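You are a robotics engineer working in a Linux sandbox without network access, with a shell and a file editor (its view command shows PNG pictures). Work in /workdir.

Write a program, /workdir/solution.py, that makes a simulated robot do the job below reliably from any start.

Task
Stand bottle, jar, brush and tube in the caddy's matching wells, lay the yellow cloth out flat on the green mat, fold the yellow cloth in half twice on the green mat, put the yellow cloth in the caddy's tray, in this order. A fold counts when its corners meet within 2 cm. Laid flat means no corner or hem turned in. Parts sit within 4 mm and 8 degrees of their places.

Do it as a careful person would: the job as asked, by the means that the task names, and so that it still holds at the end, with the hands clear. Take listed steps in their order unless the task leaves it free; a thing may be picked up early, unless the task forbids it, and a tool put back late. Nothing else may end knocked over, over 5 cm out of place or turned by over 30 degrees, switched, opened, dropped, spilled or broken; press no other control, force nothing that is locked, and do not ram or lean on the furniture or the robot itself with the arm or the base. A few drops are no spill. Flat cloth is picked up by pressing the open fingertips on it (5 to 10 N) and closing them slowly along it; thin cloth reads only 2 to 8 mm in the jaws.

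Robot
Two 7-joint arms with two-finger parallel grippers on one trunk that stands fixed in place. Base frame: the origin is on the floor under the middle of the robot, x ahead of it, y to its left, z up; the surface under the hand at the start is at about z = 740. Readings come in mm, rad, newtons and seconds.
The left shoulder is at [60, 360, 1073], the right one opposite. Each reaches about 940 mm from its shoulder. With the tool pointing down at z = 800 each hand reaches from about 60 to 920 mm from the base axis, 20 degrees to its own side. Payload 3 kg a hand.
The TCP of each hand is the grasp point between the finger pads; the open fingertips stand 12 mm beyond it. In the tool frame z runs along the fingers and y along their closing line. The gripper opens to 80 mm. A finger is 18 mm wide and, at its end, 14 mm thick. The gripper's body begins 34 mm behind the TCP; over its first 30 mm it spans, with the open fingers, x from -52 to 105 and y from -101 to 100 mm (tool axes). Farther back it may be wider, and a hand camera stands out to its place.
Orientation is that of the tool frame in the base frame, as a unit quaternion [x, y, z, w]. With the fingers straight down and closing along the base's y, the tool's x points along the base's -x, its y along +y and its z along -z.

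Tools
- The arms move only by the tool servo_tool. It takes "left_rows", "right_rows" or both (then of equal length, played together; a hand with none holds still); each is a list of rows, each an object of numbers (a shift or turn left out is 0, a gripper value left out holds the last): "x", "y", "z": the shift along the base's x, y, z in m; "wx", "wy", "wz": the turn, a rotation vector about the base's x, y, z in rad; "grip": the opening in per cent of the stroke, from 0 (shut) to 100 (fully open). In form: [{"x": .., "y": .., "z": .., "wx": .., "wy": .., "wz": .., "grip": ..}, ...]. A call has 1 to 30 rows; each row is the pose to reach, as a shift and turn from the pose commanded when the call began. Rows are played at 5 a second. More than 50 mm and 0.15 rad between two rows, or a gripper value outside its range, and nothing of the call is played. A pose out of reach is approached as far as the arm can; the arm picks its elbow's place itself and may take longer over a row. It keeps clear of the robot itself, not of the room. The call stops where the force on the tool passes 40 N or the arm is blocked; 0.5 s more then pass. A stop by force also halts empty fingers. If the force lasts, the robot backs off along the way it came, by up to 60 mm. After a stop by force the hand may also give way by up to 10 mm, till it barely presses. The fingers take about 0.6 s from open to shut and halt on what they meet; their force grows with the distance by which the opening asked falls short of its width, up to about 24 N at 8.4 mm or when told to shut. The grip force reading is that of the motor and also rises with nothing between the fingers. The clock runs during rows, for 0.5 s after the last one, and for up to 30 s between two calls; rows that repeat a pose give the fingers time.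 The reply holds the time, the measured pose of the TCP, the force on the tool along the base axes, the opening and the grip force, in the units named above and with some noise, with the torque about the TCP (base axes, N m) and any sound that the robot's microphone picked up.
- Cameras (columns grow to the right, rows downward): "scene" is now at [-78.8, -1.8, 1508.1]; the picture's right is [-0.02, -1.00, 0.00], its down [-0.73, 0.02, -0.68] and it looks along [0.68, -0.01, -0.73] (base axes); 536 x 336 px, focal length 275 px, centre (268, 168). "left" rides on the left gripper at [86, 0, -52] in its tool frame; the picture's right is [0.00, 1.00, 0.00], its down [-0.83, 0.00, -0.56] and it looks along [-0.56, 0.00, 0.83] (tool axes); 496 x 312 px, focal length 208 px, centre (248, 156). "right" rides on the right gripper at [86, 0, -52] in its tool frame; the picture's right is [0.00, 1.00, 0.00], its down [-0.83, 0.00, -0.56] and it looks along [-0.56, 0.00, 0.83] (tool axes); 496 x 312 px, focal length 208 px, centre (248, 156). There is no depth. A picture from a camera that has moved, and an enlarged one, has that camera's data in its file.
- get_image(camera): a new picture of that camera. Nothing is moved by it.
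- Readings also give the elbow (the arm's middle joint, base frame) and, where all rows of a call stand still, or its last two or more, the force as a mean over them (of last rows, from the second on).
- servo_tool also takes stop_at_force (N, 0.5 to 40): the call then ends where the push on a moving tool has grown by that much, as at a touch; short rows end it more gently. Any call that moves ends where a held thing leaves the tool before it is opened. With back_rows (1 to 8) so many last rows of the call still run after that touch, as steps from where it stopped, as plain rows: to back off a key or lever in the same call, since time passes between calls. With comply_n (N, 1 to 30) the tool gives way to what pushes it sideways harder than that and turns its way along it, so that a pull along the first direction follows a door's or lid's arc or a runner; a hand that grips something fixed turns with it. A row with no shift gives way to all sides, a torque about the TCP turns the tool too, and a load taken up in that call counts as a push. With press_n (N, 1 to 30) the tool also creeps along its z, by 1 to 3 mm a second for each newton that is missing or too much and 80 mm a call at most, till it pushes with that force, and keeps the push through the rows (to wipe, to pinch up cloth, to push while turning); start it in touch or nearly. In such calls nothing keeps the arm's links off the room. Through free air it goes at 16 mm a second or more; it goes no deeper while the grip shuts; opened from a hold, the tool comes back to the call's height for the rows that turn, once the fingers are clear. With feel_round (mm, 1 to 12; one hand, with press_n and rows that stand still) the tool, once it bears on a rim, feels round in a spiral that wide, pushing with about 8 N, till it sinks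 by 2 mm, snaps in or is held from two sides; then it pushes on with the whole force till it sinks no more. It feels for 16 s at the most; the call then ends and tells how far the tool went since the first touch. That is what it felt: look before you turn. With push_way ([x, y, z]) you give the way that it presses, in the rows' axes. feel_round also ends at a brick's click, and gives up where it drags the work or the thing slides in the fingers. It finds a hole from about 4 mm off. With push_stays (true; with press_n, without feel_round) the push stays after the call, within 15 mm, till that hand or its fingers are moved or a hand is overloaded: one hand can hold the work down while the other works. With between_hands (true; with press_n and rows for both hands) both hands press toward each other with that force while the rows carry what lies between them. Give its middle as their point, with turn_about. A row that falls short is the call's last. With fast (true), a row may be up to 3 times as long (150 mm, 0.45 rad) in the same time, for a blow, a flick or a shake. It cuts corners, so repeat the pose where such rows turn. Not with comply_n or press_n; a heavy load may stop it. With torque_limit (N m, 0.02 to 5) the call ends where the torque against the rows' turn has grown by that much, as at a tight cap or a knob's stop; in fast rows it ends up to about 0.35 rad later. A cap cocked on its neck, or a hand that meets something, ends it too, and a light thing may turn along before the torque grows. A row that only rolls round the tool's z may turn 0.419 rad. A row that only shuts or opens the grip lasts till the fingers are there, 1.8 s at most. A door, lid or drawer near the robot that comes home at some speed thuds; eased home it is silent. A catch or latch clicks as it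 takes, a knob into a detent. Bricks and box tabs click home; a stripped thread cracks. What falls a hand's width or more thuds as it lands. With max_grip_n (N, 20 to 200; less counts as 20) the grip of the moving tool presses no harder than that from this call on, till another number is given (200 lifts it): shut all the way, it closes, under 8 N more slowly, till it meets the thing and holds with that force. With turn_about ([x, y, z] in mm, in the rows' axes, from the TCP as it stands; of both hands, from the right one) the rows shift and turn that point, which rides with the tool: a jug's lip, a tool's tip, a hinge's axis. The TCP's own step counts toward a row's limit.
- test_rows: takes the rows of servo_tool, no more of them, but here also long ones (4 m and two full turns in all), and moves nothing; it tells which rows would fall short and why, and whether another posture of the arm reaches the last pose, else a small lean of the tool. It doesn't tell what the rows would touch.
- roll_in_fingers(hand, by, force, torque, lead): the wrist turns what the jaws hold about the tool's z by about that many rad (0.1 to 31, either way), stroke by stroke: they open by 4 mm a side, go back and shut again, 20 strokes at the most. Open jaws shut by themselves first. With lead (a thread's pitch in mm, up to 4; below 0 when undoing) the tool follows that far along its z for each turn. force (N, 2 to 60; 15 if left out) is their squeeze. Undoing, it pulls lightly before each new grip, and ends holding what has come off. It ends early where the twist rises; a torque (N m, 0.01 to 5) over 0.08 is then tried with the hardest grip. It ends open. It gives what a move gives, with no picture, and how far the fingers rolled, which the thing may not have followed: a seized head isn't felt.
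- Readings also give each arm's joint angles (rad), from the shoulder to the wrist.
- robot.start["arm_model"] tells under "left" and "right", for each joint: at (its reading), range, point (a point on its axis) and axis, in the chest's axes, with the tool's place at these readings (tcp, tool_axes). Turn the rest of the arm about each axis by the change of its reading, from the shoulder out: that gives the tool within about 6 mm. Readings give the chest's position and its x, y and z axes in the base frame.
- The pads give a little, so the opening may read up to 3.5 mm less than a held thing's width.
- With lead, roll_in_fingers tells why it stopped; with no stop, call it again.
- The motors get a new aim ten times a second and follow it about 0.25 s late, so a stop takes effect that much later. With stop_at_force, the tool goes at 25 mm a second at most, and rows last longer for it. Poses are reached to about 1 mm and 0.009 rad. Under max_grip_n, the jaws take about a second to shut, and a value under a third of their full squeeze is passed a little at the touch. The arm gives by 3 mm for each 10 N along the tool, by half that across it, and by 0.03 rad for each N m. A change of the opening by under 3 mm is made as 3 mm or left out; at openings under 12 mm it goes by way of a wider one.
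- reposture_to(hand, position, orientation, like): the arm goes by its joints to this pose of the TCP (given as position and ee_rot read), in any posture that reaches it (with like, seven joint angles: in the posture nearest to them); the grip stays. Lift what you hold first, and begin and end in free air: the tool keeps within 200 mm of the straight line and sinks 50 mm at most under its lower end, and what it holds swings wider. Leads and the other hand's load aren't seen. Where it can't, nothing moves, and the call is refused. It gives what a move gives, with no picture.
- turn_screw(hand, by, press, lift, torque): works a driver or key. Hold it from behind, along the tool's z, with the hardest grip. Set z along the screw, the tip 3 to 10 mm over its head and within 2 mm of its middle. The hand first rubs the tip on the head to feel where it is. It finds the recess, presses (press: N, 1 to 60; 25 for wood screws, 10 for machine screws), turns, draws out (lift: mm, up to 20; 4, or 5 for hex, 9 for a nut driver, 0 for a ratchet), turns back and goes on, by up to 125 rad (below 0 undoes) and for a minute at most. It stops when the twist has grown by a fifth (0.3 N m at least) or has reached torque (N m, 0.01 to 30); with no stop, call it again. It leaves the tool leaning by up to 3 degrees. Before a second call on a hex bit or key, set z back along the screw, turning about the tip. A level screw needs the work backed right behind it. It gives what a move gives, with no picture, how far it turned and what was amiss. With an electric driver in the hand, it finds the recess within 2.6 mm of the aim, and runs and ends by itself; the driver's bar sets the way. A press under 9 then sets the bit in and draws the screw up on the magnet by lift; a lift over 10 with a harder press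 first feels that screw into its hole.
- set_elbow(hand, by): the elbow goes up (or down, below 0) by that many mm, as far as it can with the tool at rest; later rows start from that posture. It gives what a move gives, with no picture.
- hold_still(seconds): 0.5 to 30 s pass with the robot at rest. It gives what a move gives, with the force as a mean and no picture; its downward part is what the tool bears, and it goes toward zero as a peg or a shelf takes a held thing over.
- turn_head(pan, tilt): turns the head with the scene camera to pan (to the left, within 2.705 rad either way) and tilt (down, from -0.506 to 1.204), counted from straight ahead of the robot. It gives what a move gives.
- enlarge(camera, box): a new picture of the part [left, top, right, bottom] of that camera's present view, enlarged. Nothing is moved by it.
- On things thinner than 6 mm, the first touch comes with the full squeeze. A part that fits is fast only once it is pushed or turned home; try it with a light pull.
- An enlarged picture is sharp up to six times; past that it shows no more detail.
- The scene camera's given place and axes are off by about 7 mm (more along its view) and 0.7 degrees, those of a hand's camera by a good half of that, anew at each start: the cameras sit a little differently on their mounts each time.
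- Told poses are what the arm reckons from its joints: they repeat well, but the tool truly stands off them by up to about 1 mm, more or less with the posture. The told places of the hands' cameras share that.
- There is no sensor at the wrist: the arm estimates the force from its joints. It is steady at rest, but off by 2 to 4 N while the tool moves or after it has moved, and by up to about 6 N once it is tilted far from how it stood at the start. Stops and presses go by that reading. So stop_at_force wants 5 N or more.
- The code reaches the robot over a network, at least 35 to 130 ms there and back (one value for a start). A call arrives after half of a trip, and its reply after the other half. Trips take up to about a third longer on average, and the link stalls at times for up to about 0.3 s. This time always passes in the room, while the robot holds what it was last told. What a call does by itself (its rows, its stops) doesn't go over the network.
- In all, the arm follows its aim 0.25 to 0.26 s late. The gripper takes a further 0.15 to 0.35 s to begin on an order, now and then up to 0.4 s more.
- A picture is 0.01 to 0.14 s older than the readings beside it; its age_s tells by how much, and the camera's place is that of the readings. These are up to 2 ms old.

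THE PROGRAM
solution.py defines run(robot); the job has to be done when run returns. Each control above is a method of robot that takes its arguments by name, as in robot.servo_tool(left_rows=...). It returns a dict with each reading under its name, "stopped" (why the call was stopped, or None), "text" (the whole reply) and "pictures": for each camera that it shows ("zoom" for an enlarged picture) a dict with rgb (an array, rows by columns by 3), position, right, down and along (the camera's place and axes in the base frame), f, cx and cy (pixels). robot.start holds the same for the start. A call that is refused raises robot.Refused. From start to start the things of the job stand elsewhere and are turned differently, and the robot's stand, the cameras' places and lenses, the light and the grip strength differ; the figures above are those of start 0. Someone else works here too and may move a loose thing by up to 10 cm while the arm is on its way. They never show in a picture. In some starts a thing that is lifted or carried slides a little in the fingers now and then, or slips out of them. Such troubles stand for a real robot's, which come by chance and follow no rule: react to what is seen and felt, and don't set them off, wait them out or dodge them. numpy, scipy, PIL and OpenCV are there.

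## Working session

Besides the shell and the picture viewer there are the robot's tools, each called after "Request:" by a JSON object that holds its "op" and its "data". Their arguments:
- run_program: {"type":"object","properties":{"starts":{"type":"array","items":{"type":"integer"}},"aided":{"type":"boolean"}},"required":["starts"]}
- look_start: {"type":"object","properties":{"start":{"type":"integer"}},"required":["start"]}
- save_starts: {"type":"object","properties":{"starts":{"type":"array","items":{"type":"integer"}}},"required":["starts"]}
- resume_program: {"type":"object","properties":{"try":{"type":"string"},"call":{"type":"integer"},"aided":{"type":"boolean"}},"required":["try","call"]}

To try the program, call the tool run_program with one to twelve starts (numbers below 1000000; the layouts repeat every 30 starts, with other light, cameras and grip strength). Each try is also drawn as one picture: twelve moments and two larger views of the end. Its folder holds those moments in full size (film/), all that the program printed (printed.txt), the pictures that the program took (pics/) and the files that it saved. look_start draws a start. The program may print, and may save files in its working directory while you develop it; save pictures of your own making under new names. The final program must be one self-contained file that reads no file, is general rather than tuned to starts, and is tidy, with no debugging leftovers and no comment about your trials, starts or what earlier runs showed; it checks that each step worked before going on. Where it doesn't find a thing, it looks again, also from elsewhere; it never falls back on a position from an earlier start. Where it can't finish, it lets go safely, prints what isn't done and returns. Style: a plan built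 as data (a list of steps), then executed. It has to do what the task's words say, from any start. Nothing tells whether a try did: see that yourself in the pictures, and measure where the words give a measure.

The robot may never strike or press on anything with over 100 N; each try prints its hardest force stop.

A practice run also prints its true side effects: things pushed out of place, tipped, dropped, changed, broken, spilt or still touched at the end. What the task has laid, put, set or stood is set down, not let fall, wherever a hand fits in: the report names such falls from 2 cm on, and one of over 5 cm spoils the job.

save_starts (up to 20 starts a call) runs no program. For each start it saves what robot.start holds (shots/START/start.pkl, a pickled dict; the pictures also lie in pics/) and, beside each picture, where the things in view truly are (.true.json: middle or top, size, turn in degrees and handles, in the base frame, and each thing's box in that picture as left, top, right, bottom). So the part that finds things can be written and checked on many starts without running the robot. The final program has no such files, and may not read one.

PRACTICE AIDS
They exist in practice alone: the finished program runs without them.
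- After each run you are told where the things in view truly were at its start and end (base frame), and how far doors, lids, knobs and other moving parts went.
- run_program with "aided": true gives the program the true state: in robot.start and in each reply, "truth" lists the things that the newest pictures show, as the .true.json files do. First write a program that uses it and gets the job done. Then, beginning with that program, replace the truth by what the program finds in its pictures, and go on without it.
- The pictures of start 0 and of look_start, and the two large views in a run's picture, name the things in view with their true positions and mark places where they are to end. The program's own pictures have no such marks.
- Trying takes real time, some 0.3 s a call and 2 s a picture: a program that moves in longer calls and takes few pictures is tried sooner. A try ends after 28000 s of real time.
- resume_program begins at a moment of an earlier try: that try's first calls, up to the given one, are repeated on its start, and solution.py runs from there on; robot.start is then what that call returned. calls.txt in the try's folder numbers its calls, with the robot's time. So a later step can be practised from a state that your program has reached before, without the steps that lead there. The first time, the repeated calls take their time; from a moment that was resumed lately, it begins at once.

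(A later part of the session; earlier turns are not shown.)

View /workdir/tmp/s.png

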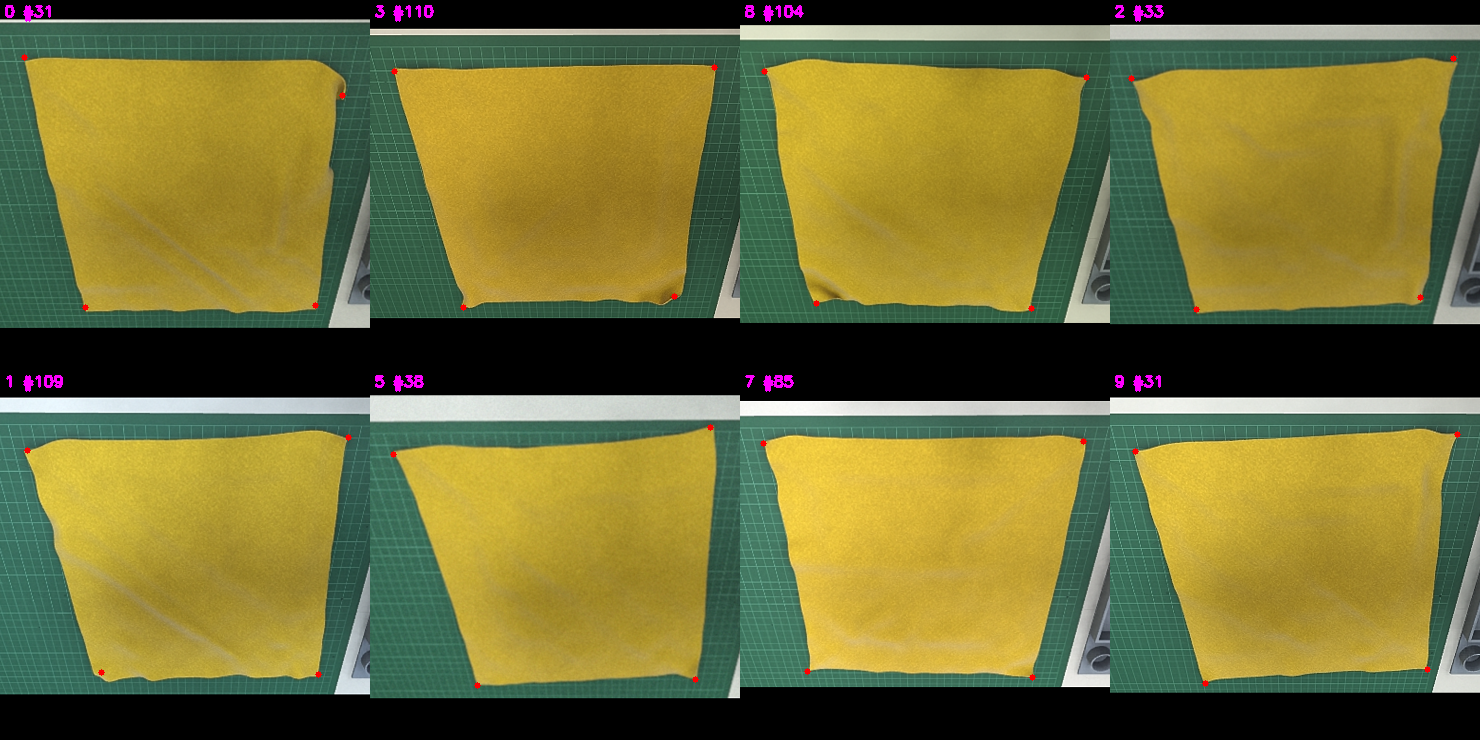

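```bash
cd /workdir && wc -l src/*.py && cat src/10_base.py
```

```text
  381 src/10_base.py
  307 src/20_see.py
  396 src/30_items.py
  159 src/40_shape.py
  265 src/50_hold.py
  326 src/60_fold.py
   69 src/90_run.py
 1903 total
"""Stands four things in a caddy's wells, then spreads a cloth on a mat, folds it twice and lays it in the tray.

Lengths are in mm and angles in rad, in the base frame. A pose is (x, y, z, lean x, lean y, yaw): the fingers
point down, are turned by the yaw (0: closing along y, camera towards the robot) and then lean that way.
"""
from contextlib import suppress
from dataclasses import dataclass, replace
from functools import cached_property, partial
from itertools import islice, product
from typing import Callable

import cv2
import numpy as np
from scipy import ndimage, optimize
from scipy.spatial.transform import Rotation

LEFT, RIGHT = "left", "right"
HANDS = (LEFT, RIGHT)
OTHER = {LEFT: RIGHT, RIGHT: LEFT}
UP = np.array([0.0, 0.0, 1.0])
TABLE = 740.0
FINGERTIP = 12.0
STROKE = 80.0
SHOULDER = {LEFT: np.array([60.0, 360.0, 1073.0]), RIGHT: np.array([60.0, -360.0, 1073.0])}
PARKING = {LEFT: (450.0, 400.0, 1050.0), RIGHT: (480.0, -450.0, 1050.0)}
YAW_RANGE = {LEFT: (-3.45, 1.9), RIGHT: (-1.9, 3.45)}
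FINGERS_DOWN = Rotation.from_quat([0, 1, 0, 0])


class Setback(Exception):
    """A step went otherwise than meant; it may be tried again."""


# ---------------------------------------------------------------- geometry

def unit(vector):
    return np.asarray(vector, float) / (np.linalg.norm(vector, axis=-1, keepdims=True) + 1e-9)


def heading(vector):
    return float(np.arctan2(vector[1], vector[0]))


def towards(angle):
    return np.array([np.cos(angle), np.sin(angle), 0.0])


def wrapped(angle):
    return (angle + np.pi) % (2 * np.pi) - np.pi


def level(point, z):
    return np.array([point[0], point[1], z], float)


def apart(a, b):
    """The distance of two points as seen from above."""
    return float(np.hypot(a[0] - b[0], a[1] - b[1]))


def pose(point, yaw, lean=0.0, lean_heading=0.0):
    return np.r_[point, lean * towards(lean_heading)[:2], yaw]


def shifted(p, shift):
    return np.r_[p[:3] + shift, p[3:]]


def rotation(p):
    return Rotation.from_rotvec([p[4], -p[3], 0]) * Rotation.from_euler("z", p[5]) * FINGERS_DOWN


def bearing(hand, point):
    return heading(np.asarray(point)[:2] - SHOULDER[hand][:2])


def within_reach(hand, p, spare=19.0):
    """The wrist lies 207 mm behind the TCP and 88 mm to its side, at most 719 mm from the shoulder."""
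    axis = rotation(p).apply(UP)
    arm = p[:3] - 207 * axis - SHOULDER[hand]
    along = arm @ axis
    return np.hypot(np.linalg.norm(arm - along * axis) - 88, along) < 719 - spare


def reaching(hand, p):
    """The pose, with the fingers leant away from the shoulder as little as the arm needs to get there."""
    for lean in np.arange(0, 1.2, 0.03):
        leant = p + pose(np.zeros(3), 0.0, lean, bearing(hand, p))
        if within_reach(hand, leant):
            return leant
    raise Setback(f"a place is beyond the reach of the {hand} hand")


def yaw_choices(hand, point, yaw, period=2 * np.pi):
    """The turns that equal the yaw up to the period and that the wrist can make at this point."""
    low, high = bearing(hand, point) + np.array(YAW_RANGE[hand])
    return [y for y in yaw + period * np.arange(-5, 6) if low <= y <= high]


@dataclass
class Frame:
    """A level frame: u runs along its heading, v to the left of that, heights count from the table."""
    origin: np.ndarray
    angle: float

    @property
    def u(self):
        return towards(self.angle)

    @property
    def v(self):
        return towards(self.angle + np.pi / 2)

    def at(self, u, v, height=0.0):
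        u, v, height = (np.asarray(a, float)[..., None] for a in (u, v, height))
        return level(self.origin, TABLE) + u * self.u + v * self.v + height * UP

    def local(self, point):
        offset = np.asarray(point)[..., :2] - self.origin[:2]
        return np.stack([offset @ self.u[:2], offset @ self.v[:2]], -1)


# ---------------------------------------------------------------- arms

class Arms:
    """Moves the hands along paths of poses and keeps the newest readings."""

    def __init__(self, robot):
        self.robot = robot
        self.readings = robot.start
        self.yaw = {hand: 0.0 for hand in HANDS}
        self.grip_limit = 200

    def position(self, hand):
        return np.array(self.readings[f"{hand}_position"], float)

    def rotation(self, hand):
        return Rotation.from_quat(self.readings[f"{hand}_ee_rot"])

    def width(self, hand):
        return self.readings[f"{hand}_gripper_width"]

    def squeeze(self, hand):
        return self.readings[f"{hand}_grip_force"]

    def force(self, hand):
        return np.array(self.readings[f"{hand}_wrist_force"], float)

    def height(self, hand):
        return self.position(hand)[2] - TABLE

    def span(self):
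        return apart(*map(self.position, HANDS))

    def holds(self, hand):
        return self.width(hand) > 0.7 and self.squeeze(hand) > 2

    def pose(self, hand):
        axis = self.rotation(hand).apply(UP)
        p = pose(self.position(hand), 0.0, np.arccos(np.clip(-axis[2], -1, 1)), heading(axis))
        upright = Rotation.from_rotvec([-p[4], p[3], 0]) * self.rotation(hand) * FINGERS_DOWN.inv()
        p[5] = self.yaw[hand] + wrapped(upright.as_rotvec()[2] - self.yaw[hand])
        return p

    def play(self, rows, **options):
        """One call of servo_tool; gives the reason of a stop, or None."""
        self.readings = self.robot.servo_tool(**{f"{hand}_rows": r for hand, r in rows.items()}, **options)
        trace(self, rows, options)  #D
        return self.readings["stopped"]

    def jaws(self, openings, **options):
        """Goes through the openings (mm; one or a list for each hand) without moving the arms."""
        return self.play({hand: [{"grip": float(100 * w / STROKE)} for w in np.atleast_1d(widths)]
                          for hand, widths in openings.items()}, **options)

    def rest(self, seconds):
        self.readings = self.robot.hold_still(seconds=seconds)

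    def is_twisted(self, hand):
        """Whether the upper arm or the forearm has rolled far from the plain posture."""
        angles = self.readings[f"{hand}_joint angles"]
        return abs(angles[2]) > 0.45 or abs(angles[4]) > 1.5

    def reposture(self, hand, p):
        """Takes an arm to a pose by its joints, in the plain posture if there is one. Only in free air."""
        plain = [bearing(hand, p), 0.0, 0.0, 2.1, 0.0, 1.0, float(bearing(hand, p) - p[5])]
        with suppress(self.robot.Refused):
            self.readings = self.robot.reposture_to(hand=hand, position=p[:3].tolist(),
                                                    orientation=rotation(p).as_quat().tolist(), like=plain)
            self.yaw[hand] = p[5]
        log(" unwound", hand, self.readings["time"], np.array(self.readings[f"{hand}_joint angles"]))  #D

    def unwind(self, hand):
        if self.is_twisted(hand):
            self.reposture(hand, self.pose(hand))

    def move(self, paths, step=45.0, gently=False, dwell=0, opening=None, may_stop=False, **options):
        """Leads each hand through its poses, by at most step mm a row. Gives the reason of a stop, or None."""
        ways = {hand: np.vstack([self.pose(hand), np.atleast_2d(path)]) for hand, path in paths.items()}
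        costs = np.max([[self._rows_needed(a, b, step) for a, b in zip(way, way[1:])] for way in ways.values()], 0)
        marks = np.r_[0, np.cumsum(costs)]
        count = int(np.ceil(marks[-1])) + (3 if gently else 0)
        speeds = np.minimum(np.minimum(np.arange(count) + 1, count - np.arange(count)), 4 if gently else 1)
        times = marks[-1] * np.r_[0, np.cumsum(speeds) / speeds.sum(), [1] * dwell]
        samples = {hand: np.stack([np.interp(times, marks, column) for column in way.T], 1)
                   for hand, way in ways.items()}
        return self.follow(samples, opening, may_stop, **options)

    def follow(self, samples, opening=None, may_stop=False, **options):
        """Plays one row for each pose but the first, which is where the hand stands."""
        for first in range(0, max(map(len, samples.values())) - 1, 30):
            parts = {hand: np.array(poses[first:first + 31]) for hand, poses in samples.items()}
            stop = self.play({hand: [self._row(poses[0], p, (opening or {}).get(hand)) for p in poses[1:]]
                              for hand, poses in parts.items()}, **options)
            for hand, poses in parts.items():
                self._follow_yaw(hand, poses)
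            if stop and may_stop:
                return stop
            if stop or not all(self._is_at(hand, poses[-1]) for hand, poses in parts.items()):
                raise Setback(stop or "an arm fell short of its aim")
        return None

    def shift(self, hands, shift, **options):
        return self.move({hand: shifted(self.pose(hand), shift) for hand in hands}, **options)

    def _is_at(self, hand, p):
        turn = (self.rotation(hand) * rotation(p).inv()).magnitude()
        return np.linalg.norm(self.position(hand) - p[:3]) < 12 and turn < 0.1

    def _follow_yaw(self, hand, poses):
        misfits = [np.linalg.norm(p[:3] - self.position(hand))
                   + 300 * (self.rotation(hand) * rotation(p).inv()).magnitude() for p in poses]
        self.yaw[hand] = poses[int(np.argmin(misfits)), 5]

    @staticmethod
    def _rows_needed(a, b, step):
        turn = 20 * max((rotation(p + (b - a) / 20) * rotation(p).inv()).magnitude() for p in (a, (a + b) / 2, b))
        return max(np.linalg.norm(b[:3] - a[:3]) / step, turn / 0.14, 1e-3)

    @staticmethod
    def _row(start, p, opening):
        change = np.r_[(p[:3] - start[:3]) / 1000, (rotation(p) * rotation(start).inv()).as_rotvec()]
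        row = dict(zip(("x", "y", "z", "wx", "wy", "wz"), map(float, change)))
        if opening is not None:
            row["grip"] = float(100 * opening / STROKE)
        return row


# ---------------------------------------------------------------- pictures

class View:
    """A picture with its camera."""

    def __init__(self, picture, shift=0.0, white=None):
        self.rgb = np.asarray(picture["rgb"], np.float32)
        self.white = self._brightest_tone() if white is None else white
        self.position = np.array(picture["position"], float) + shift
        self.axes = np.array([picture["right"], picture["down"], picture["along"]], float)
        self.focal = picture["f"]
        self.centre = np.array([picture["cx"], picture["cy"]], float)
        self.hidden = np.zeros(self.rgb.shape[:2], np.float32)

    def _brightest_tone(self):
        light = self.rgb.sum(2)
        low, high = np.percentile(light, [85, 97])
        return np.median(self.rgb[(light >= low) & (light <= high)], 0)

    @cached_property
    def tones(self):
        """Logarithms, against white, of each pixel's lightness, of red over green and of blue over green."""
        r, g, b = np.moveaxis(np.log((cv2.GaussianBlur(self.rgb, (0, 0), 0.6) + 6) / (self.white + 6)), -1, 0)
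        return np.dstack([(r + g + b) / 3, r - g, b - g]).astype(np.float32)

    def likeness(self, tone):
        """How well each pixel fits a tone, from 0 to 1."""
        shaded, lit, spread = np.array(tone, np.float32)
        offset, way = (self.tones - shaded) / spread, (lit - shaded) / spread
        nearest = np.clip(offset @ way / (way @ way), 0, 1)[..., None] * way
        return np.exp(-0.5 * ((offset - nearest) ** 2).sum(2))

    def project(self, points):
        seen = (np.asarray(points, float) - self.position) @ self.axes.T
        return self.centre + self.focal * seen[..., :2] / np.maximum(seen[..., 2:], 1.0)

    def rays(self, pixels):
        slopes = (np.asarray(pixels, float) - self.centre) / self.focal
        return np.concatenate([slopes, np.ones_like(slopes[..., :1])], -1) @ self.axes

    def on_level(self, pixels, z):
        rays = self.rays(pixels)
        return self.position + rays * (z - self.position[2]) / rays[..., 2:]

    def sample(self, image, points, outside=0.0):
        """The image's values where a grid of points shows in it."""
        pixels = (self.project(points) - 0.5).astype(np.float32)
        return cv2.remap(image, pixels[..., 0], pixels[..., 1], cv2.INTER_LINEAR, borderValue=(outside,) * 4)

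    def hide(self, points):
        """Marks what lies behind the hull of the points as not shown."""
        if ((points - self.position) @ self.axes[2]).min() > 20:
            cv2.fillConvexPoly(self.hidden, cv2.convexHull(self.project(points).astype(np.int32)), 1.0)

    def shows(self, points):
        return self.sample(self.hidden, points, outside=1.0) < 0.01


class Grid:
    """A square raster in a level frame, for pictures that are redrawn as seen from straight above."""

    def __init__(self, frame, half, cell):
        self.frame, self.cell = frame, cell
        self.steps = np.arange(-half, half + cell / 2, cell)

    def points(self, height):
        return self.frame.at(*np.meshgrid(self.steps, self.steps), height)

    def place(self, column_row, height=0.0):
        u, v = np.moveaxis(self.steps[0] + self.cell * np.asarray(column_row, float), -1, 0)
        return self.frame.at(u, v, height)


class Cameras:
    """Takes pictures, and corrects each hand camera's place by where it sees the finger pads."""

    PADS_APART = 94.0
    PADS_MIDDLE = np.array([-2.6, 0.2, 3.6])

    def __init__(self, arms):
        self.arms = arms
        self.error = {hand: np.zeros(3) for hand in HANDS}
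        self.white = {}

    def look(self, camera, around=None):
        """A picture; enlarged to the given points, if there are any."""
        shift = self.arms.rotation(camera).apply(self.error[camera]) if camera in HANDS else 0.0
        view = View(self.arms.robot.get_image(camera=camera)["pictures"][camera], shift, self.white.get(camera))
        if around is not None:
            pixels, size = view.project(around), view.rgb.shape[1::-1]
            box = np.r_[np.clip(pixels.min(0), 0, np.subtract(size, 20)), np.clip(pixels.max(0), 20, size)]
            reply = self.arms.robot.enlarge(camera=camera, box=[int(b) for b in box])
            view = View(reply["pictures"]["zoom"], shift, view.white)
        for hand in HANDS:
            self._hide_fingers(view, hand)
        keep(self.arms, camera, view)  #D
        return view

    def calibrate(self, hand):
        """The jaws have to be open, before a ground that is lighter than the pads, with the table in view."""
        self.error[hand] = np.zeros(3)
        self.white.pop(hand, None)
        view = self.look(hand)
        light = cv2.GaussianBlur(view.rgb.max(2), (0, 0), 0.7)
        middles, areas = [], []
        for left, right in ((95, 200), (296, 400)):
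            part = light[190:305, left:right]
            dark = ndimage.binary_opening(part < 1.3 * np.percentile(part, 5) + 22, np.ones((3, 3)))
            rows, columns = np.nonzero(largest_patch(dark))
            middles.append([columns.mean() + left + 0.5, rows.mean() + 190.5])
            areas.append(len(rows))
        rays = view.rays(middles)
        seen = view.position + rays.mean(0) * self.PADS_APART / np.linalg.norm(rays[0] - rays[1])
        error = self.PADS_MIDDLE - self.arms.rotation(hand).inv().apply(seen - self.arms.position(hand))
        shapes = np.array(areas) / (middles[1][0] - middles[0][0]) ** 2
        log("error", hand, error, shapes * 1000)  #D
        if np.linalg.norm(error) > 22 or shapes.min() < 0.034 or shapes.max() > 0.05:
            raise Setback(f"the {hand} camera does not show the finger pads clearly")
        self.error[hand], self.white[hand] = error, view.white

    def _hide_fingers(self, view, hand):
        gap = self.arms.width(hand) / 2
        for side in (-1, 1):
            tip = [(x, side * (gap + y), FINGERTIP + 2) for x in (-11, 11) for y in (-2, 17)]
            root = [(x, side * (gap + y), -30) for x in (-20, 24) for y in (-2, 40)]
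            view.hide(self.arms.position(hand) + self.arms.rotation(hand).apply(tip + root))


def largest_patch(mask):
    labels, count = ndimage.label(mask)
    return labels == 1 + np.argmax(np.bincount(labels.ravel(), minlength=2)[1:]) if count else mask
```

```bash
cd /workdir && cat src/40_shape.py
```

```text
# ---------------------------------------------------------------- the cloth's outline

SIDE = 292.0
HEM_INSET = 4.0
SIDEWAYS = {LEFT: -1.0, RIGHT: 1.0}


def across(direction):
    return np.cross(UP, direction)


@dataclass
class Pinch:
    """Where the jaws close on the cloth, the way out of it from there, and how the hand stands for that."""
    point: np.ndarray
    outward: np.ndarray
    opening: float
    yaw: float
    lean: float = 0.0
    press: float = 10.0

    def pose(self, height, point=None):
        return pose(level(self.point if point is None else point, TABLE + height), self.yaw, self.lean, self.yaw)


@dataclass(frozen=True)
class Grasp:
    """How both hands take the corners of an edge. The slant turns their pleats from along the edge out of it."""
    slant: float
    inset: float        # from the sides
    depths: tuple       # from the edge, of the left and the right hand
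    opening: float
    leans: tuple        # of the left and the right hand, apart
    more_lean: tuple = (0.0, 0.0)
    press: float = 10.0

    @property
    def carried(self):
        """The grasp as it is while the hands turn about each other."""
        return replace(self, leans=np.add(self.leans, self.more_lean))

    def pinch(self, hand, edge, corner, deeper=0.0):
        """The edge is a frame with u from the left corner to the right one. The hand's camera stands outside."""
        sideways, index = SIDEWAYS[hand] * edge.u, HANDS.index(hand)
        outward = np.sin(self.slant) * sideways - np.cos(self.slant) * edge.v
        yaw = heading(np.sin(self.slant) * edge.v - np.cos(self.slant) * sideways)
        point = corner - (self.inset + deeper * np.tan(self.slant)) * sideways + (self.depths[index] + deeper) * edge.v
        return Pinch(point, outward, self.opening + deeper, yaw, self.leans[index], self.press)


class Silhouette:
    """The yellow cloth as one picture shows it, redrawn on the table."""

    def __init__(self, view, near, half=520, cell=1.0, height=2.0):
        self.grid, self.height = Grid(Frame(near, 0.0), half, cell), height
        points = self.grid.points(height)
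        red, blue = view.tones[..., 1], view.tones[..., 2]
        yellow = view.sample(np.where(red < 0.55, red - blue, 0) * (1 - view.hidden), points) > 0.6
        self.mask = ndimage.binary_fill_holes(largest_patch(ndimage.binary_opening(yellow, np.ones((3, 3)))))
        self.area = self.mask.sum() * cell ** 2
        if self.area < 400:
            raise Setback("the cloth is not in sight")
        contours, _ = cv2.findContours(self.mask.astype(np.uint8), cv2.RETR_EXTERNAL, cv2.CHAIN_APPROX_NONE)
        cells = max(contours, key=len)[:, 0]
        self.outline = self.grid.place(cells, height)
        self.is_border = ndimage.binary_erosion(view.shows(points), iterations=4)[cells[:, 1], cells[:, 0]]
        self.inside = points[self.mask]
        self.middle = self.inside.mean(0)

    def covers(self, points):
        cells = (self.grid.frame.local(points) - self.grid.steps[0]) / self.grid.cell
        return ndimage.map_coordinates(self.mask, [cells[..., 1], cells[..., 0]], order=0)

    def tip(self, direction):
        """The point of the outline that lies farthest that way."""
        index = np.argmax(self.outline @ direction)
        if not self.is_border[index]:
            raise Setback("the end of the cloth is out of sight")
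        return self.outline[index]

    def corner(self, outward, sideways):
        """Where the two edges that face these ways meet, from their last centimetres."""
        tip = self.tip(outward + sideways)
        along, aside = (self.outline - tip) @ outward, (self.outline - tip) @ sideways
        front = along[(aside < -6) & (aside > -36) & (along > -25) & self.is_border]
        side = aside[(along < -6) & (along > -36) & (aside > -25) & self.is_border]
        if min(len(front), len(side)) < 5:
            raise Setback("a corner of the cloth is out of shape")
        return tip + np.percentile(front, 60) * outward + np.percentile(side, 60) * sideways

    def sharpness(self, points):
        """How much of the ground around each point is bare: a half on an edge, three quarters on a corner."""
        disc = np.vstack([circle(np.zeros(3), radius) for radius in (8, 16, 24, 32)])
        return 1 - self.covers(points[:, None] + disc).mean(1)

    def hem_pinches(self, opening=42.0, offset=66.0):
        """Pinches on the outline at some way from its tips; first those by sharp tips near the right arm."""
        sharpness = ndimage.gaussian_filter1d(self.sharpness(self.outline), 2, mode="wrap")
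        peaks = sharpness == ndimage.maximum_filter1d(sharpness, int(60 / self.grid.cell), mode="wrap")
        ranked = []
        for index in np.flatnonzero(peaks):
            for way in (1, -1):
                onward = np.roll(self.outline, -index, 0)[::way]
                stretch = onward[:1 + np.argmax(np.linalg.norm(onward - self.outline[index], axis=1) > offset)]
                ring = circle(stretch[-1], 22)
                if len(stretch) > 20 and 0.2 < self.covers(ring).mean() < 0.8:
                    outward = unit(stretch[-1] - ring[self.covers(ring)].mean(0))
                    bend = np.abs((stretch - stretch[0]) @ across(unit(stretch[-1] - stretch[0]))).max()
                    pinch = Pinch(stretch[-1] - HEM_INSET * outward, outward, opening, heading(outward) % np.pi - np.pi / 2)
                    ranked.append((sharpness[index] - bend / 150 - apart(pinch.point, SHOULDER[RIGHT]) / 1500, pinch))
        return [pinch for _, pinch in sorted(ranked, key=lambda entry: -entry[0])]

    def inner_pinches(self, opening=42.0):
        """Pinches well within the outline, in all directions; first those near the right arm."""
        depth = ndimage.distance_transform_edt(self.mask)[self.mask] * self.grid.cell
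        points = self.inside[depth > min(25, depth.max() - 5)]
        points = points[np.argsort(np.linalg.norm(points - SHOULDER[RIGHT], axis=1))[::len(points) // 6 + 1]]
        return [Pinch(point, across(towards(yaw)), opening, yaw)
                for point in points for yaw in bearing(RIGHT, point) + np.array([0.0, 0.8, -0.8, 1.6])]

    def corner_pinch(self, tip, opening, overlap):
        """A pinch astride the tip, as near to it as each finger finds so much cloth to stand on."""
        outward = unit(tip - self.inside[np.linalg.norm(self.inside - tip, axis=1) < 55].mean(0))
        sideways = np.arange(-45.0, 46.0)
        for depth in np.arange(20, opening / 2 + overlap + 16):
            chord = sideways[self.covers(tip - depth * outward + sideways[:, None] * across(outward))]
            if len(chord) >= opening + 2 * overlap:
                break
        middle = np.clip(chord.mean(), -8, 8) if len(chord) else 0.0
        return Pinch(tip - depth * outward + middle * across(outward), outward, opening, heading(-outward))

    def quadrilateral(self):
        """The corners, counterclockwise, in which four straight lines along the outline meet."""
        outline = self.outline[:, :2]
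        corners = cv2.boxPoints(cv2.minAreaRect(outline.astype(np.float32))).astype(float)
        corners = corners[np.argsort([heading(corner - self.middle[:2]) for corner in corners])]
        for reach in (30, 10):
            lines = []
            for a, b in zip(corners, np.roll(corners, -1, 0)):
                along, off = turned(outline - a, -heading(b - a)).T
                near = outline[(np.abs(along / apart(a, b) - 0.5) < 0.36) & (np.abs(off) < reach)]
                if len(near) < 20:
                    raise Setback("the cloth has no four straight edges")
                dx, dy, x, y = cv2.fitLine(near.astype(np.float32), cv2.DIST_HUBER, 0, 0.01, 0.01).ravel()
                lines.append(np.cross([x, y, 1], [x + dx, y + dy, 1]))
            meetings = np.cross(np.roll(lines, 1, 0), lines)
            corners = meetings[:, :2] / meetings[:, 2:]
        return np.c_[corners, np.full(4, TABLE + self.height)]

    def strays(self, corners):
        """How far the outline strays from the quadrilateral."""
        polygon = corners[:, :2].astype(np.float32)
        return max(abs(cv2.pointPolygonTest(polygon, (float(x), float(y)), True)) for x, y, _ in self.outline[::3])

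    def gaps(self, corners):
        """How far the outline stays from each corner."""
        return np.linalg.norm(self.outline - corners[:, None], axis=2).min(1)
```

```bash
cd /workdir && cat src/50_hold.py
```

```text
# ---------------------------------------------------------------- holding the cloth

AHEAD, LEFTWARD = towards(0.0), towards(np.pi / 2)
SINGLE_PLEAT = 2.8
STROKE_PRESS = 5.0
ASTRIDE = Grasp(np.pi / 4, 21.5, (21.5, 21.5), 40.0, (0.12, 0.12))
CURTAIN = replace(ASTRIDE, slant=0.58)
LONG_CREASE = Grasp(0.0, 16.0, (-3.5, 0.0), 50.0, (0.0, 0.0))
SHORT_CREASE = Grasp(0.0, 13.0, (-1.5, -1.5), 70.0, (0.1, 0.36), (0.12, 0.05))


def edge_between(corners):
    return Frame(corners[LEFT], heading(corners[RIGHT] - corners[LEFT]))


def abreast(frame, span, profile):
    """Ways for both hands, on either side of the frame's origin, through (v, height) pairs."""
    return {hand: [frame.at(SIDEWAYS[hand] * span / 2, v, height) for v, height in profile] for hand in HANDS}


def arc(start, end, height):
    """Stations from one frame to another."""
    turn = wrapped(end.angle - start.angle)
    return [(Frame(start.origin + t * (end.origin - start.origin), start.angle + t * turn), height)
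            for t in np.linspace(0, 1, 7)]


class Holding:
    """Pinches the cloth up from the table, carries it and lets it go."""

    def __init__(self, bench):
        self.bench, self.arms, self.cameras = bench, bench.arms, bench.cameras
        self.held = {}

    def look(self, hand, near, half, cell=1.0):
        view = self.cameras.look(hand)
        true_cloth(self.bench.mat, sys._getframe(1).f_code.co_name.strip("<>"))  #D
        return Silhouette(view, near, half, cell)

    def fitted(self, hand, pinch, beside=None):
        """The pinch, turned and leant as little as it takes to reach it and to keep clear of all; or None."""
        changes = [(askew, lean) for askew in (0.0, 0.25, -0.25, 0.5, -0.5)
                   for lean in (pinch.lean, 0.0, 0.12, -0.12, 0.24, -0.24, 0.33, -0.36, -0.5)]
        for askew, lean in sorted(changes, key=lambda change: 1.5 * abs(change[0]) + abs(change[1] - pinch.lean)):
            for yaw in yaw_choices(hand, pinch.point, pinch.yaw + askew):
                choice = replace(pinch, yaw=yaw, lean=lean)
                if self._is_feasible(hand, choice, beside):
                    return choice
        return None

    def _is_feasible(self, hand, pinch, beside):
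        body, fingers = hand_points(pinch.pose(14), pinch.opening)
        return (within_reach(hand, pinch.pose(14), 4) and self.bench.room(np.vstack([body, fingers])) > 8
                and self.bench.mat.local(pinch.point)[1] > -self.bench.mat_half[1]
                and (beside is None or min(gap_between({hand: pinch.pose(h), OTHER[hand]: beside}) for h in (14, 62)) > 12))

    def pinch(self, pinches):
        """Presses the open fingertips on the cloth and closes them along it. Gives the hands that caught nothing."""
        press = min(p.press for p in pinches.values())
        self._press(pinches, press)
        return self._shut(pinches, press)

    def scoop(self, pinches, press=6.0):
        """The same, but the inner finger stays where it is, and the outer one comes to it."""
        self._press(pinches, press)
        self._slide_outer_fingers(pinches, lambda p: np.linspace(p.opening, 12, 8), press)
        self.cameras.look("scene"); true_cloth(self.bench.mat, "scooped")  #D
        return self._shut(pinches, press)

    def _slide_outer_fingers(self, pinches, widths, press):
        rows = {hand: [dict(zip("xyz", map(float, (width - self.arms.width(hand)) / 2000 * p.outward)),
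                            grip=float(100 * width / STROKE)) for width in widths(p)] for hand, p in pinches.items()}
        self.arms.play(rows, press_n=press)

    def _press(self, pinches, press):
        openings = {hand: p.opening for hand, p in pinches.items()}
        self.arms.move({hand: p.pose(42) for hand, p in pinches.items()}, step=20, opening=openings)
        self.arms.move({hand: p.pose(22) for hand, p in pinches.items()}, step=5, stop_at_force=15, may_stop=True)
        self.arms.jaws({hand: [opening] * 6 for hand, opening in openings.items()}, press_n=press)

    def _shut(self, pinches, press):
        zs = [self.arms.height(hand) for hand in pinches]  #D
        self.arms.jaws({hand: [0, 0] for hand in pinches}, press_n=press, max_grip_n=20)
        self.arms.shift(pinches, 10 * UP, step=5, may_stop=True)
        self.arms.jaws({hand: [0, 0] for hand in pinches}, max_grip_n=200)
        self.cameras.look("scene"); true_cloth(self.bench.mat, "pinched")  #D
        for z, (hand, p) in zip(zs, pinches.items()): log(" pinch", hand, self.arms.readings["time"], self.bench.mat.local(p.point), p.opening, "lean", p.lean, "z", z, "w", self.arms.width(hand), self.arms.squeeze(hand), "OK" if self.arms.holds(hand) else "MISS")  #D
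        self.held.update({hand: p for hand, p in pinches.items() if self.arms.holds(hand)})
        return [hand for hand in pinches if hand not in self.held]

    def stroke(self, hands, start, outward, length):
        """Sets the fingertips down side by side; one holds the cloth while the other strokes it outwards."""
        for hand, side in product(hands, (1, -1)):
            pinch = Pinch(start, outward, 12.0, heading(side * SIDEWAYS[hand] * across(outward)))
            pinch = self.fitted(hand, pinch, self.arms.pose(OTHER[hand]))
            if pinch and self._is_feasible(hand, replace(pinch, point=start + length / 2 * outward, opening=12 + length), None):
                break
        else:
            raise Setback("a part of the cloth lies out of reach")
        pinch.outward = np.sign(across(towards(pinch.yaw)) @ outward) * across(towards(pinch.yaw))
        self.bench.travel({hand: reaching(hand, pinch.pose(60))}, {hand: pinch.opening})
        self._press({hand: pinch}, STROKE_PRESS)
        self._slide_outer_fingers({hand: pinch}, lambda p: np.linspace(17, 12 + length, 12), STROKE_PRESS)
        log(" stroke", hand, self.bench.mat.local(start), round(length), round(pinch.lean, 2), self.arms.height(hand))  #D
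        self.arms.shift([hand], 45 * UP, step=15)
        self.cameras.look("scene"); true_cloth(self.bench.mat, "stroked")  #D

    def take_tip(self, hand, near, direction):
        """Pinches astride the tip that points that way, further in after each miss."""
        pinch = Pinch(near, direction, STROKE, heading(-direction))
        for attempt in range(3):
            for height, half in ((150, 200), (70, 90))[min(attempt, 1):]:
                self.bench.travel({hand: reaching(hand, pinch.pose(height))})
                cloth = self.look(hand, pinch.point, half)
                pinch = cloth.corner_pinch(cloth.tip(direction), 40 + 6 * attempt, 10 + 3 * attempt)
                log(" tip", self.bench.mat.local(pinch.point), round(np.degrees(heading(pinch.outward))), round(apart(pinch.point, self.arms.position(OTHER[hand]))))  #D
                pinch = self.fitted(hand, pinch, beside=self.arms.pose(OTHER[hand]))
                if pinch is None:
                    raise Setback("a tip of the cloth lies out of reach")
            if not self.pinch({hand: pinch}):
                return
        raise Setback("a tip of the cloth could not be pinched up")

    def fitted_together(self, pinches):
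        pinches = dict(pinches)
        for hand in pinches:
            beside = pinches[OTHER[hand]].pose(14) if OTHER[hand] in pinches else self.arms.pose(OTHER[hand])
            pinches[hand] = self.fitted(hand, pinches[hand], beside)
            if pinches[hand] is None:
                raise Setback("the cloth lies out of reach")
        return pinches

    def take(self, pinches, height, aim, pinch=None):
        """Hovers over the pinches, aims each of them anew from its picture and pinches; again after a miss."""
        for attempt in range(4):
            hovering = {hand: reaching(hand, p.pose(height)) for hand, p in self.fitted_together(pinches).items()}
            self.bench.travel(hovering, dict.fromkeys(pinches, 60))
            aimed = {hand: aim(hand, p, attempt) for hand, p in pinches.items()}
            if any(apart(aimed[hand].point, pinches[hand].point) > 35 for hand in aimed):
                raise Setback("the cloth is no longer where it lay")
            pinches = {hand: aimed[hand] for hand in (pinch or self.pinch)(self.fitted_together(aimed))}
            if not pinches:
                return
        raise Setback("the cloth could not be pinched up")

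    def take_edge(self, corners):
        """Pinches astride both corners of an edge."""
        edge = edge_between(corners)

        def aim(hand, pinch, attempt):
            corner = self.look(hand, pinch.point + 30 * pinch.outward, 70, 0.5).corner(-edge.v, SIDEWAYS[hand] * edge.u)
            return ASTRIDE.pinch(hand, edge, corner, 3 * attempt)

        self.take({hand: ASTRIDE.pinch(hand, edge, corner) for hand, corner in corners.items()}, 62, aim)

    def holding_pose(self, hand, point):
        return reaching(hand, self.held[hand].pose(point[2] - TABLE, point))

    def carry(self, ways, step=40.0):
        """Leads the holding hands through points."""
        self.arms.move({hand: [self.holding_pose(hand, point) for point in way] for hand, way in ways.items()},
                       step=step, gently=True)
        self.check_hold()

    def check_hold(self):
        if not all(self.arms.holds(hand) for hand in self.held):
            raise Setback("the cloth slipped out of the fingers")

    def lead(self, stations, span, step=35.0, grasp=CURTAIN):
        """Leads the edge that both hands hold through stations: each a frame at the edge's middle and a height."""
        paths = {hand: [] for hand in HANDS}
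        for edge, height in stations:
            for hand, (point,) in abreast(edge, span, [(0, height)]).items():
                held, aim = self.held[hand], grasp.pinch(hand, edge, point)
                held.yaw, held.lean, held.outward = held.yaw + wrapped(aim.yaw - held.yaw), aim.lean, aim.outward
                paths[hand].append(self.holding_pose(hand, point))
        self.arms.move(paths, step=step, gently=True)
        self.check_hold()

    def held_edge(self):
        """The frame at the middle between the hands."""
        ends = {hand: self.arms.position(hand) for hand in HANDS}
        return Frame((ends[LEFT] + ends[RIGHT]) / 2, edge_between(ends).angle)

    def swing_round(self, frame):
        """Lifts the edge that both hands hold and swings it round till it lies along the frame's u."""
        edge = self.held_edge()
        self.lead(arc(Frame(edge.at(0, 50), edge.angle), frame, 300), np.clip(self.arms.span(), 185, 220))

    def stretch(self, most):
        """Draws the right hand away from the left till the cloth is taut, and gives their distance."""
        away = unit(level(self.arms.position(RIGHT) - self.arms.position(LEFT), 0))
        farthest = reaching(RIGHT, shifted(self.arms.pose(RIGHT), (most - self.arms.span()) * away))
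        self.arms.move({RIGHT: farthest}, step=5, stop_at_force=6, may_stop=True)
        log(" stretch", self.arms.readings["time"], self.arms.span())  #D
        self.check_hold()
        return self.arms.span()

    def flick(self, ways):
        """Goes through the points row by row, quickly and without turning the hands, so that the cloth swings."""
        samples = {}
        for hand, way in ways.items():
            farthest = max(way, key=lambda point: apart(point, SHOULDER[hand]))
            samples[hand] = [np.r_[point, self.holding_pose(hand, farthest)[3:]] for point in way]
        self.arms.move({hand: poses[0] for hand, poses in samples.items()}, step=25, gently=True)
        self.arms.rest(2.0)
        self.cameras.look("scene"); true_cloth(self.bench.mat, "preflick"); swing_test(self, samples)  #D
        self.arms.follow(samples, fast=True)
        self.check_hold()

    def unpinch(self, press=6.0):
        """Sets the fingertips down and spreads the pleats out flat again, outwards, as the jaws open."""
        self.arms.jaws({hand: [0] * 6 for hand in self.held}, press_n=press)
        self.cameras.look("scene"); true_cloth(self.bench.mat, "landed")  #D
        self._slide_outer_fingers(self.held, lambda p: np.linspace(13, p.opening + 4, 8), press)
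        self.arms.shift(self.held, 45 * UP, step=15)
        self.held = {}

    def wipe_off(self, direction, widest=40):
        """Opens the jaws and goes on, so that the rear finger lays the pleat over."""
        for way, rise, opening in ((6, 0, 16), (12, 2, widest), (4 + widest / 2, 8, widest)):
            ends = {hand: self.arms.position(hand) + way * direction + rise * UP for hand in self.held}
            self.arms.move({hand: self.holding_pose(hand, end) for hand, end in ends.items()},
                           step=8, opening=dict.fromkeys(ends, opening))
        self.arms.shift(self.held, 45 * UP, step=15)
        self.held = {}

    def release(self, *hands):
        self.arms.jaws(dict.fromkeys(hands, 24))
        self.held = {hand: pinch for hand, pinch in self.held.items() if hand not in hands}

    def let_go(self):
        """Puts down on the mat what the hands still hold, and takes them aside."""
        self.held = {hand: pinch for hand, pinch in self.held.items() if self.arms.holds(hand)}
        if self.held and not all(self._is_low_over_mat(hand) for hand in self.held):
            self._bring_over_mat(RIGHT if RIGHT in self.held else LEFT)
        if self.held:
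            hands = list(self.held)
            with suppress(Setback):
                self.arms.shift(hands, (min(map(self.arms.height, hands)) - 30) * -UP, step=5, stop_at_force=10)
            self.release(*hands)
            self._rise(hands)
        self.bench.park(*HANDS)

    def _rise(self, hands):
        """Goes straight up, so that cloth which clings to a finger falls back where it lay."""
        with suppress(Setback):
            self.arms.move({hand: reaching(hand, shifted(self.arms.pose(hand), 330 * UP)) for hand in hands}, dwell=4)

    def _is_low_over_mat(self, hand):
        return self.arms.height(hand) < 70 and self.bench.is_over_mat(self.arms.position(hand))

    def _bring_over_mat(self, hand):
        mat = self.bench.mat
        if OTHER[hand] in self.held:
            self.release(OTHER[hand])
        with suppress(Setback):
            self.bench.park(OTHER[hand])
        for attempt in range(3):
            with suppress(Setback):
                self.held[hand].lean = 0.0
                self.carry({hand: [level(self.arms.position(hand), TABLE + 380 - 60 * attempt), mat.at(-130, 50, 330)]})
                self.carry({hand: [mat.at(-150, 10, 200), mat.at(-190, -90, 50)]})
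            if self._is_low_over_mat(hand) or not self.arms.holds(hand):
                return
```

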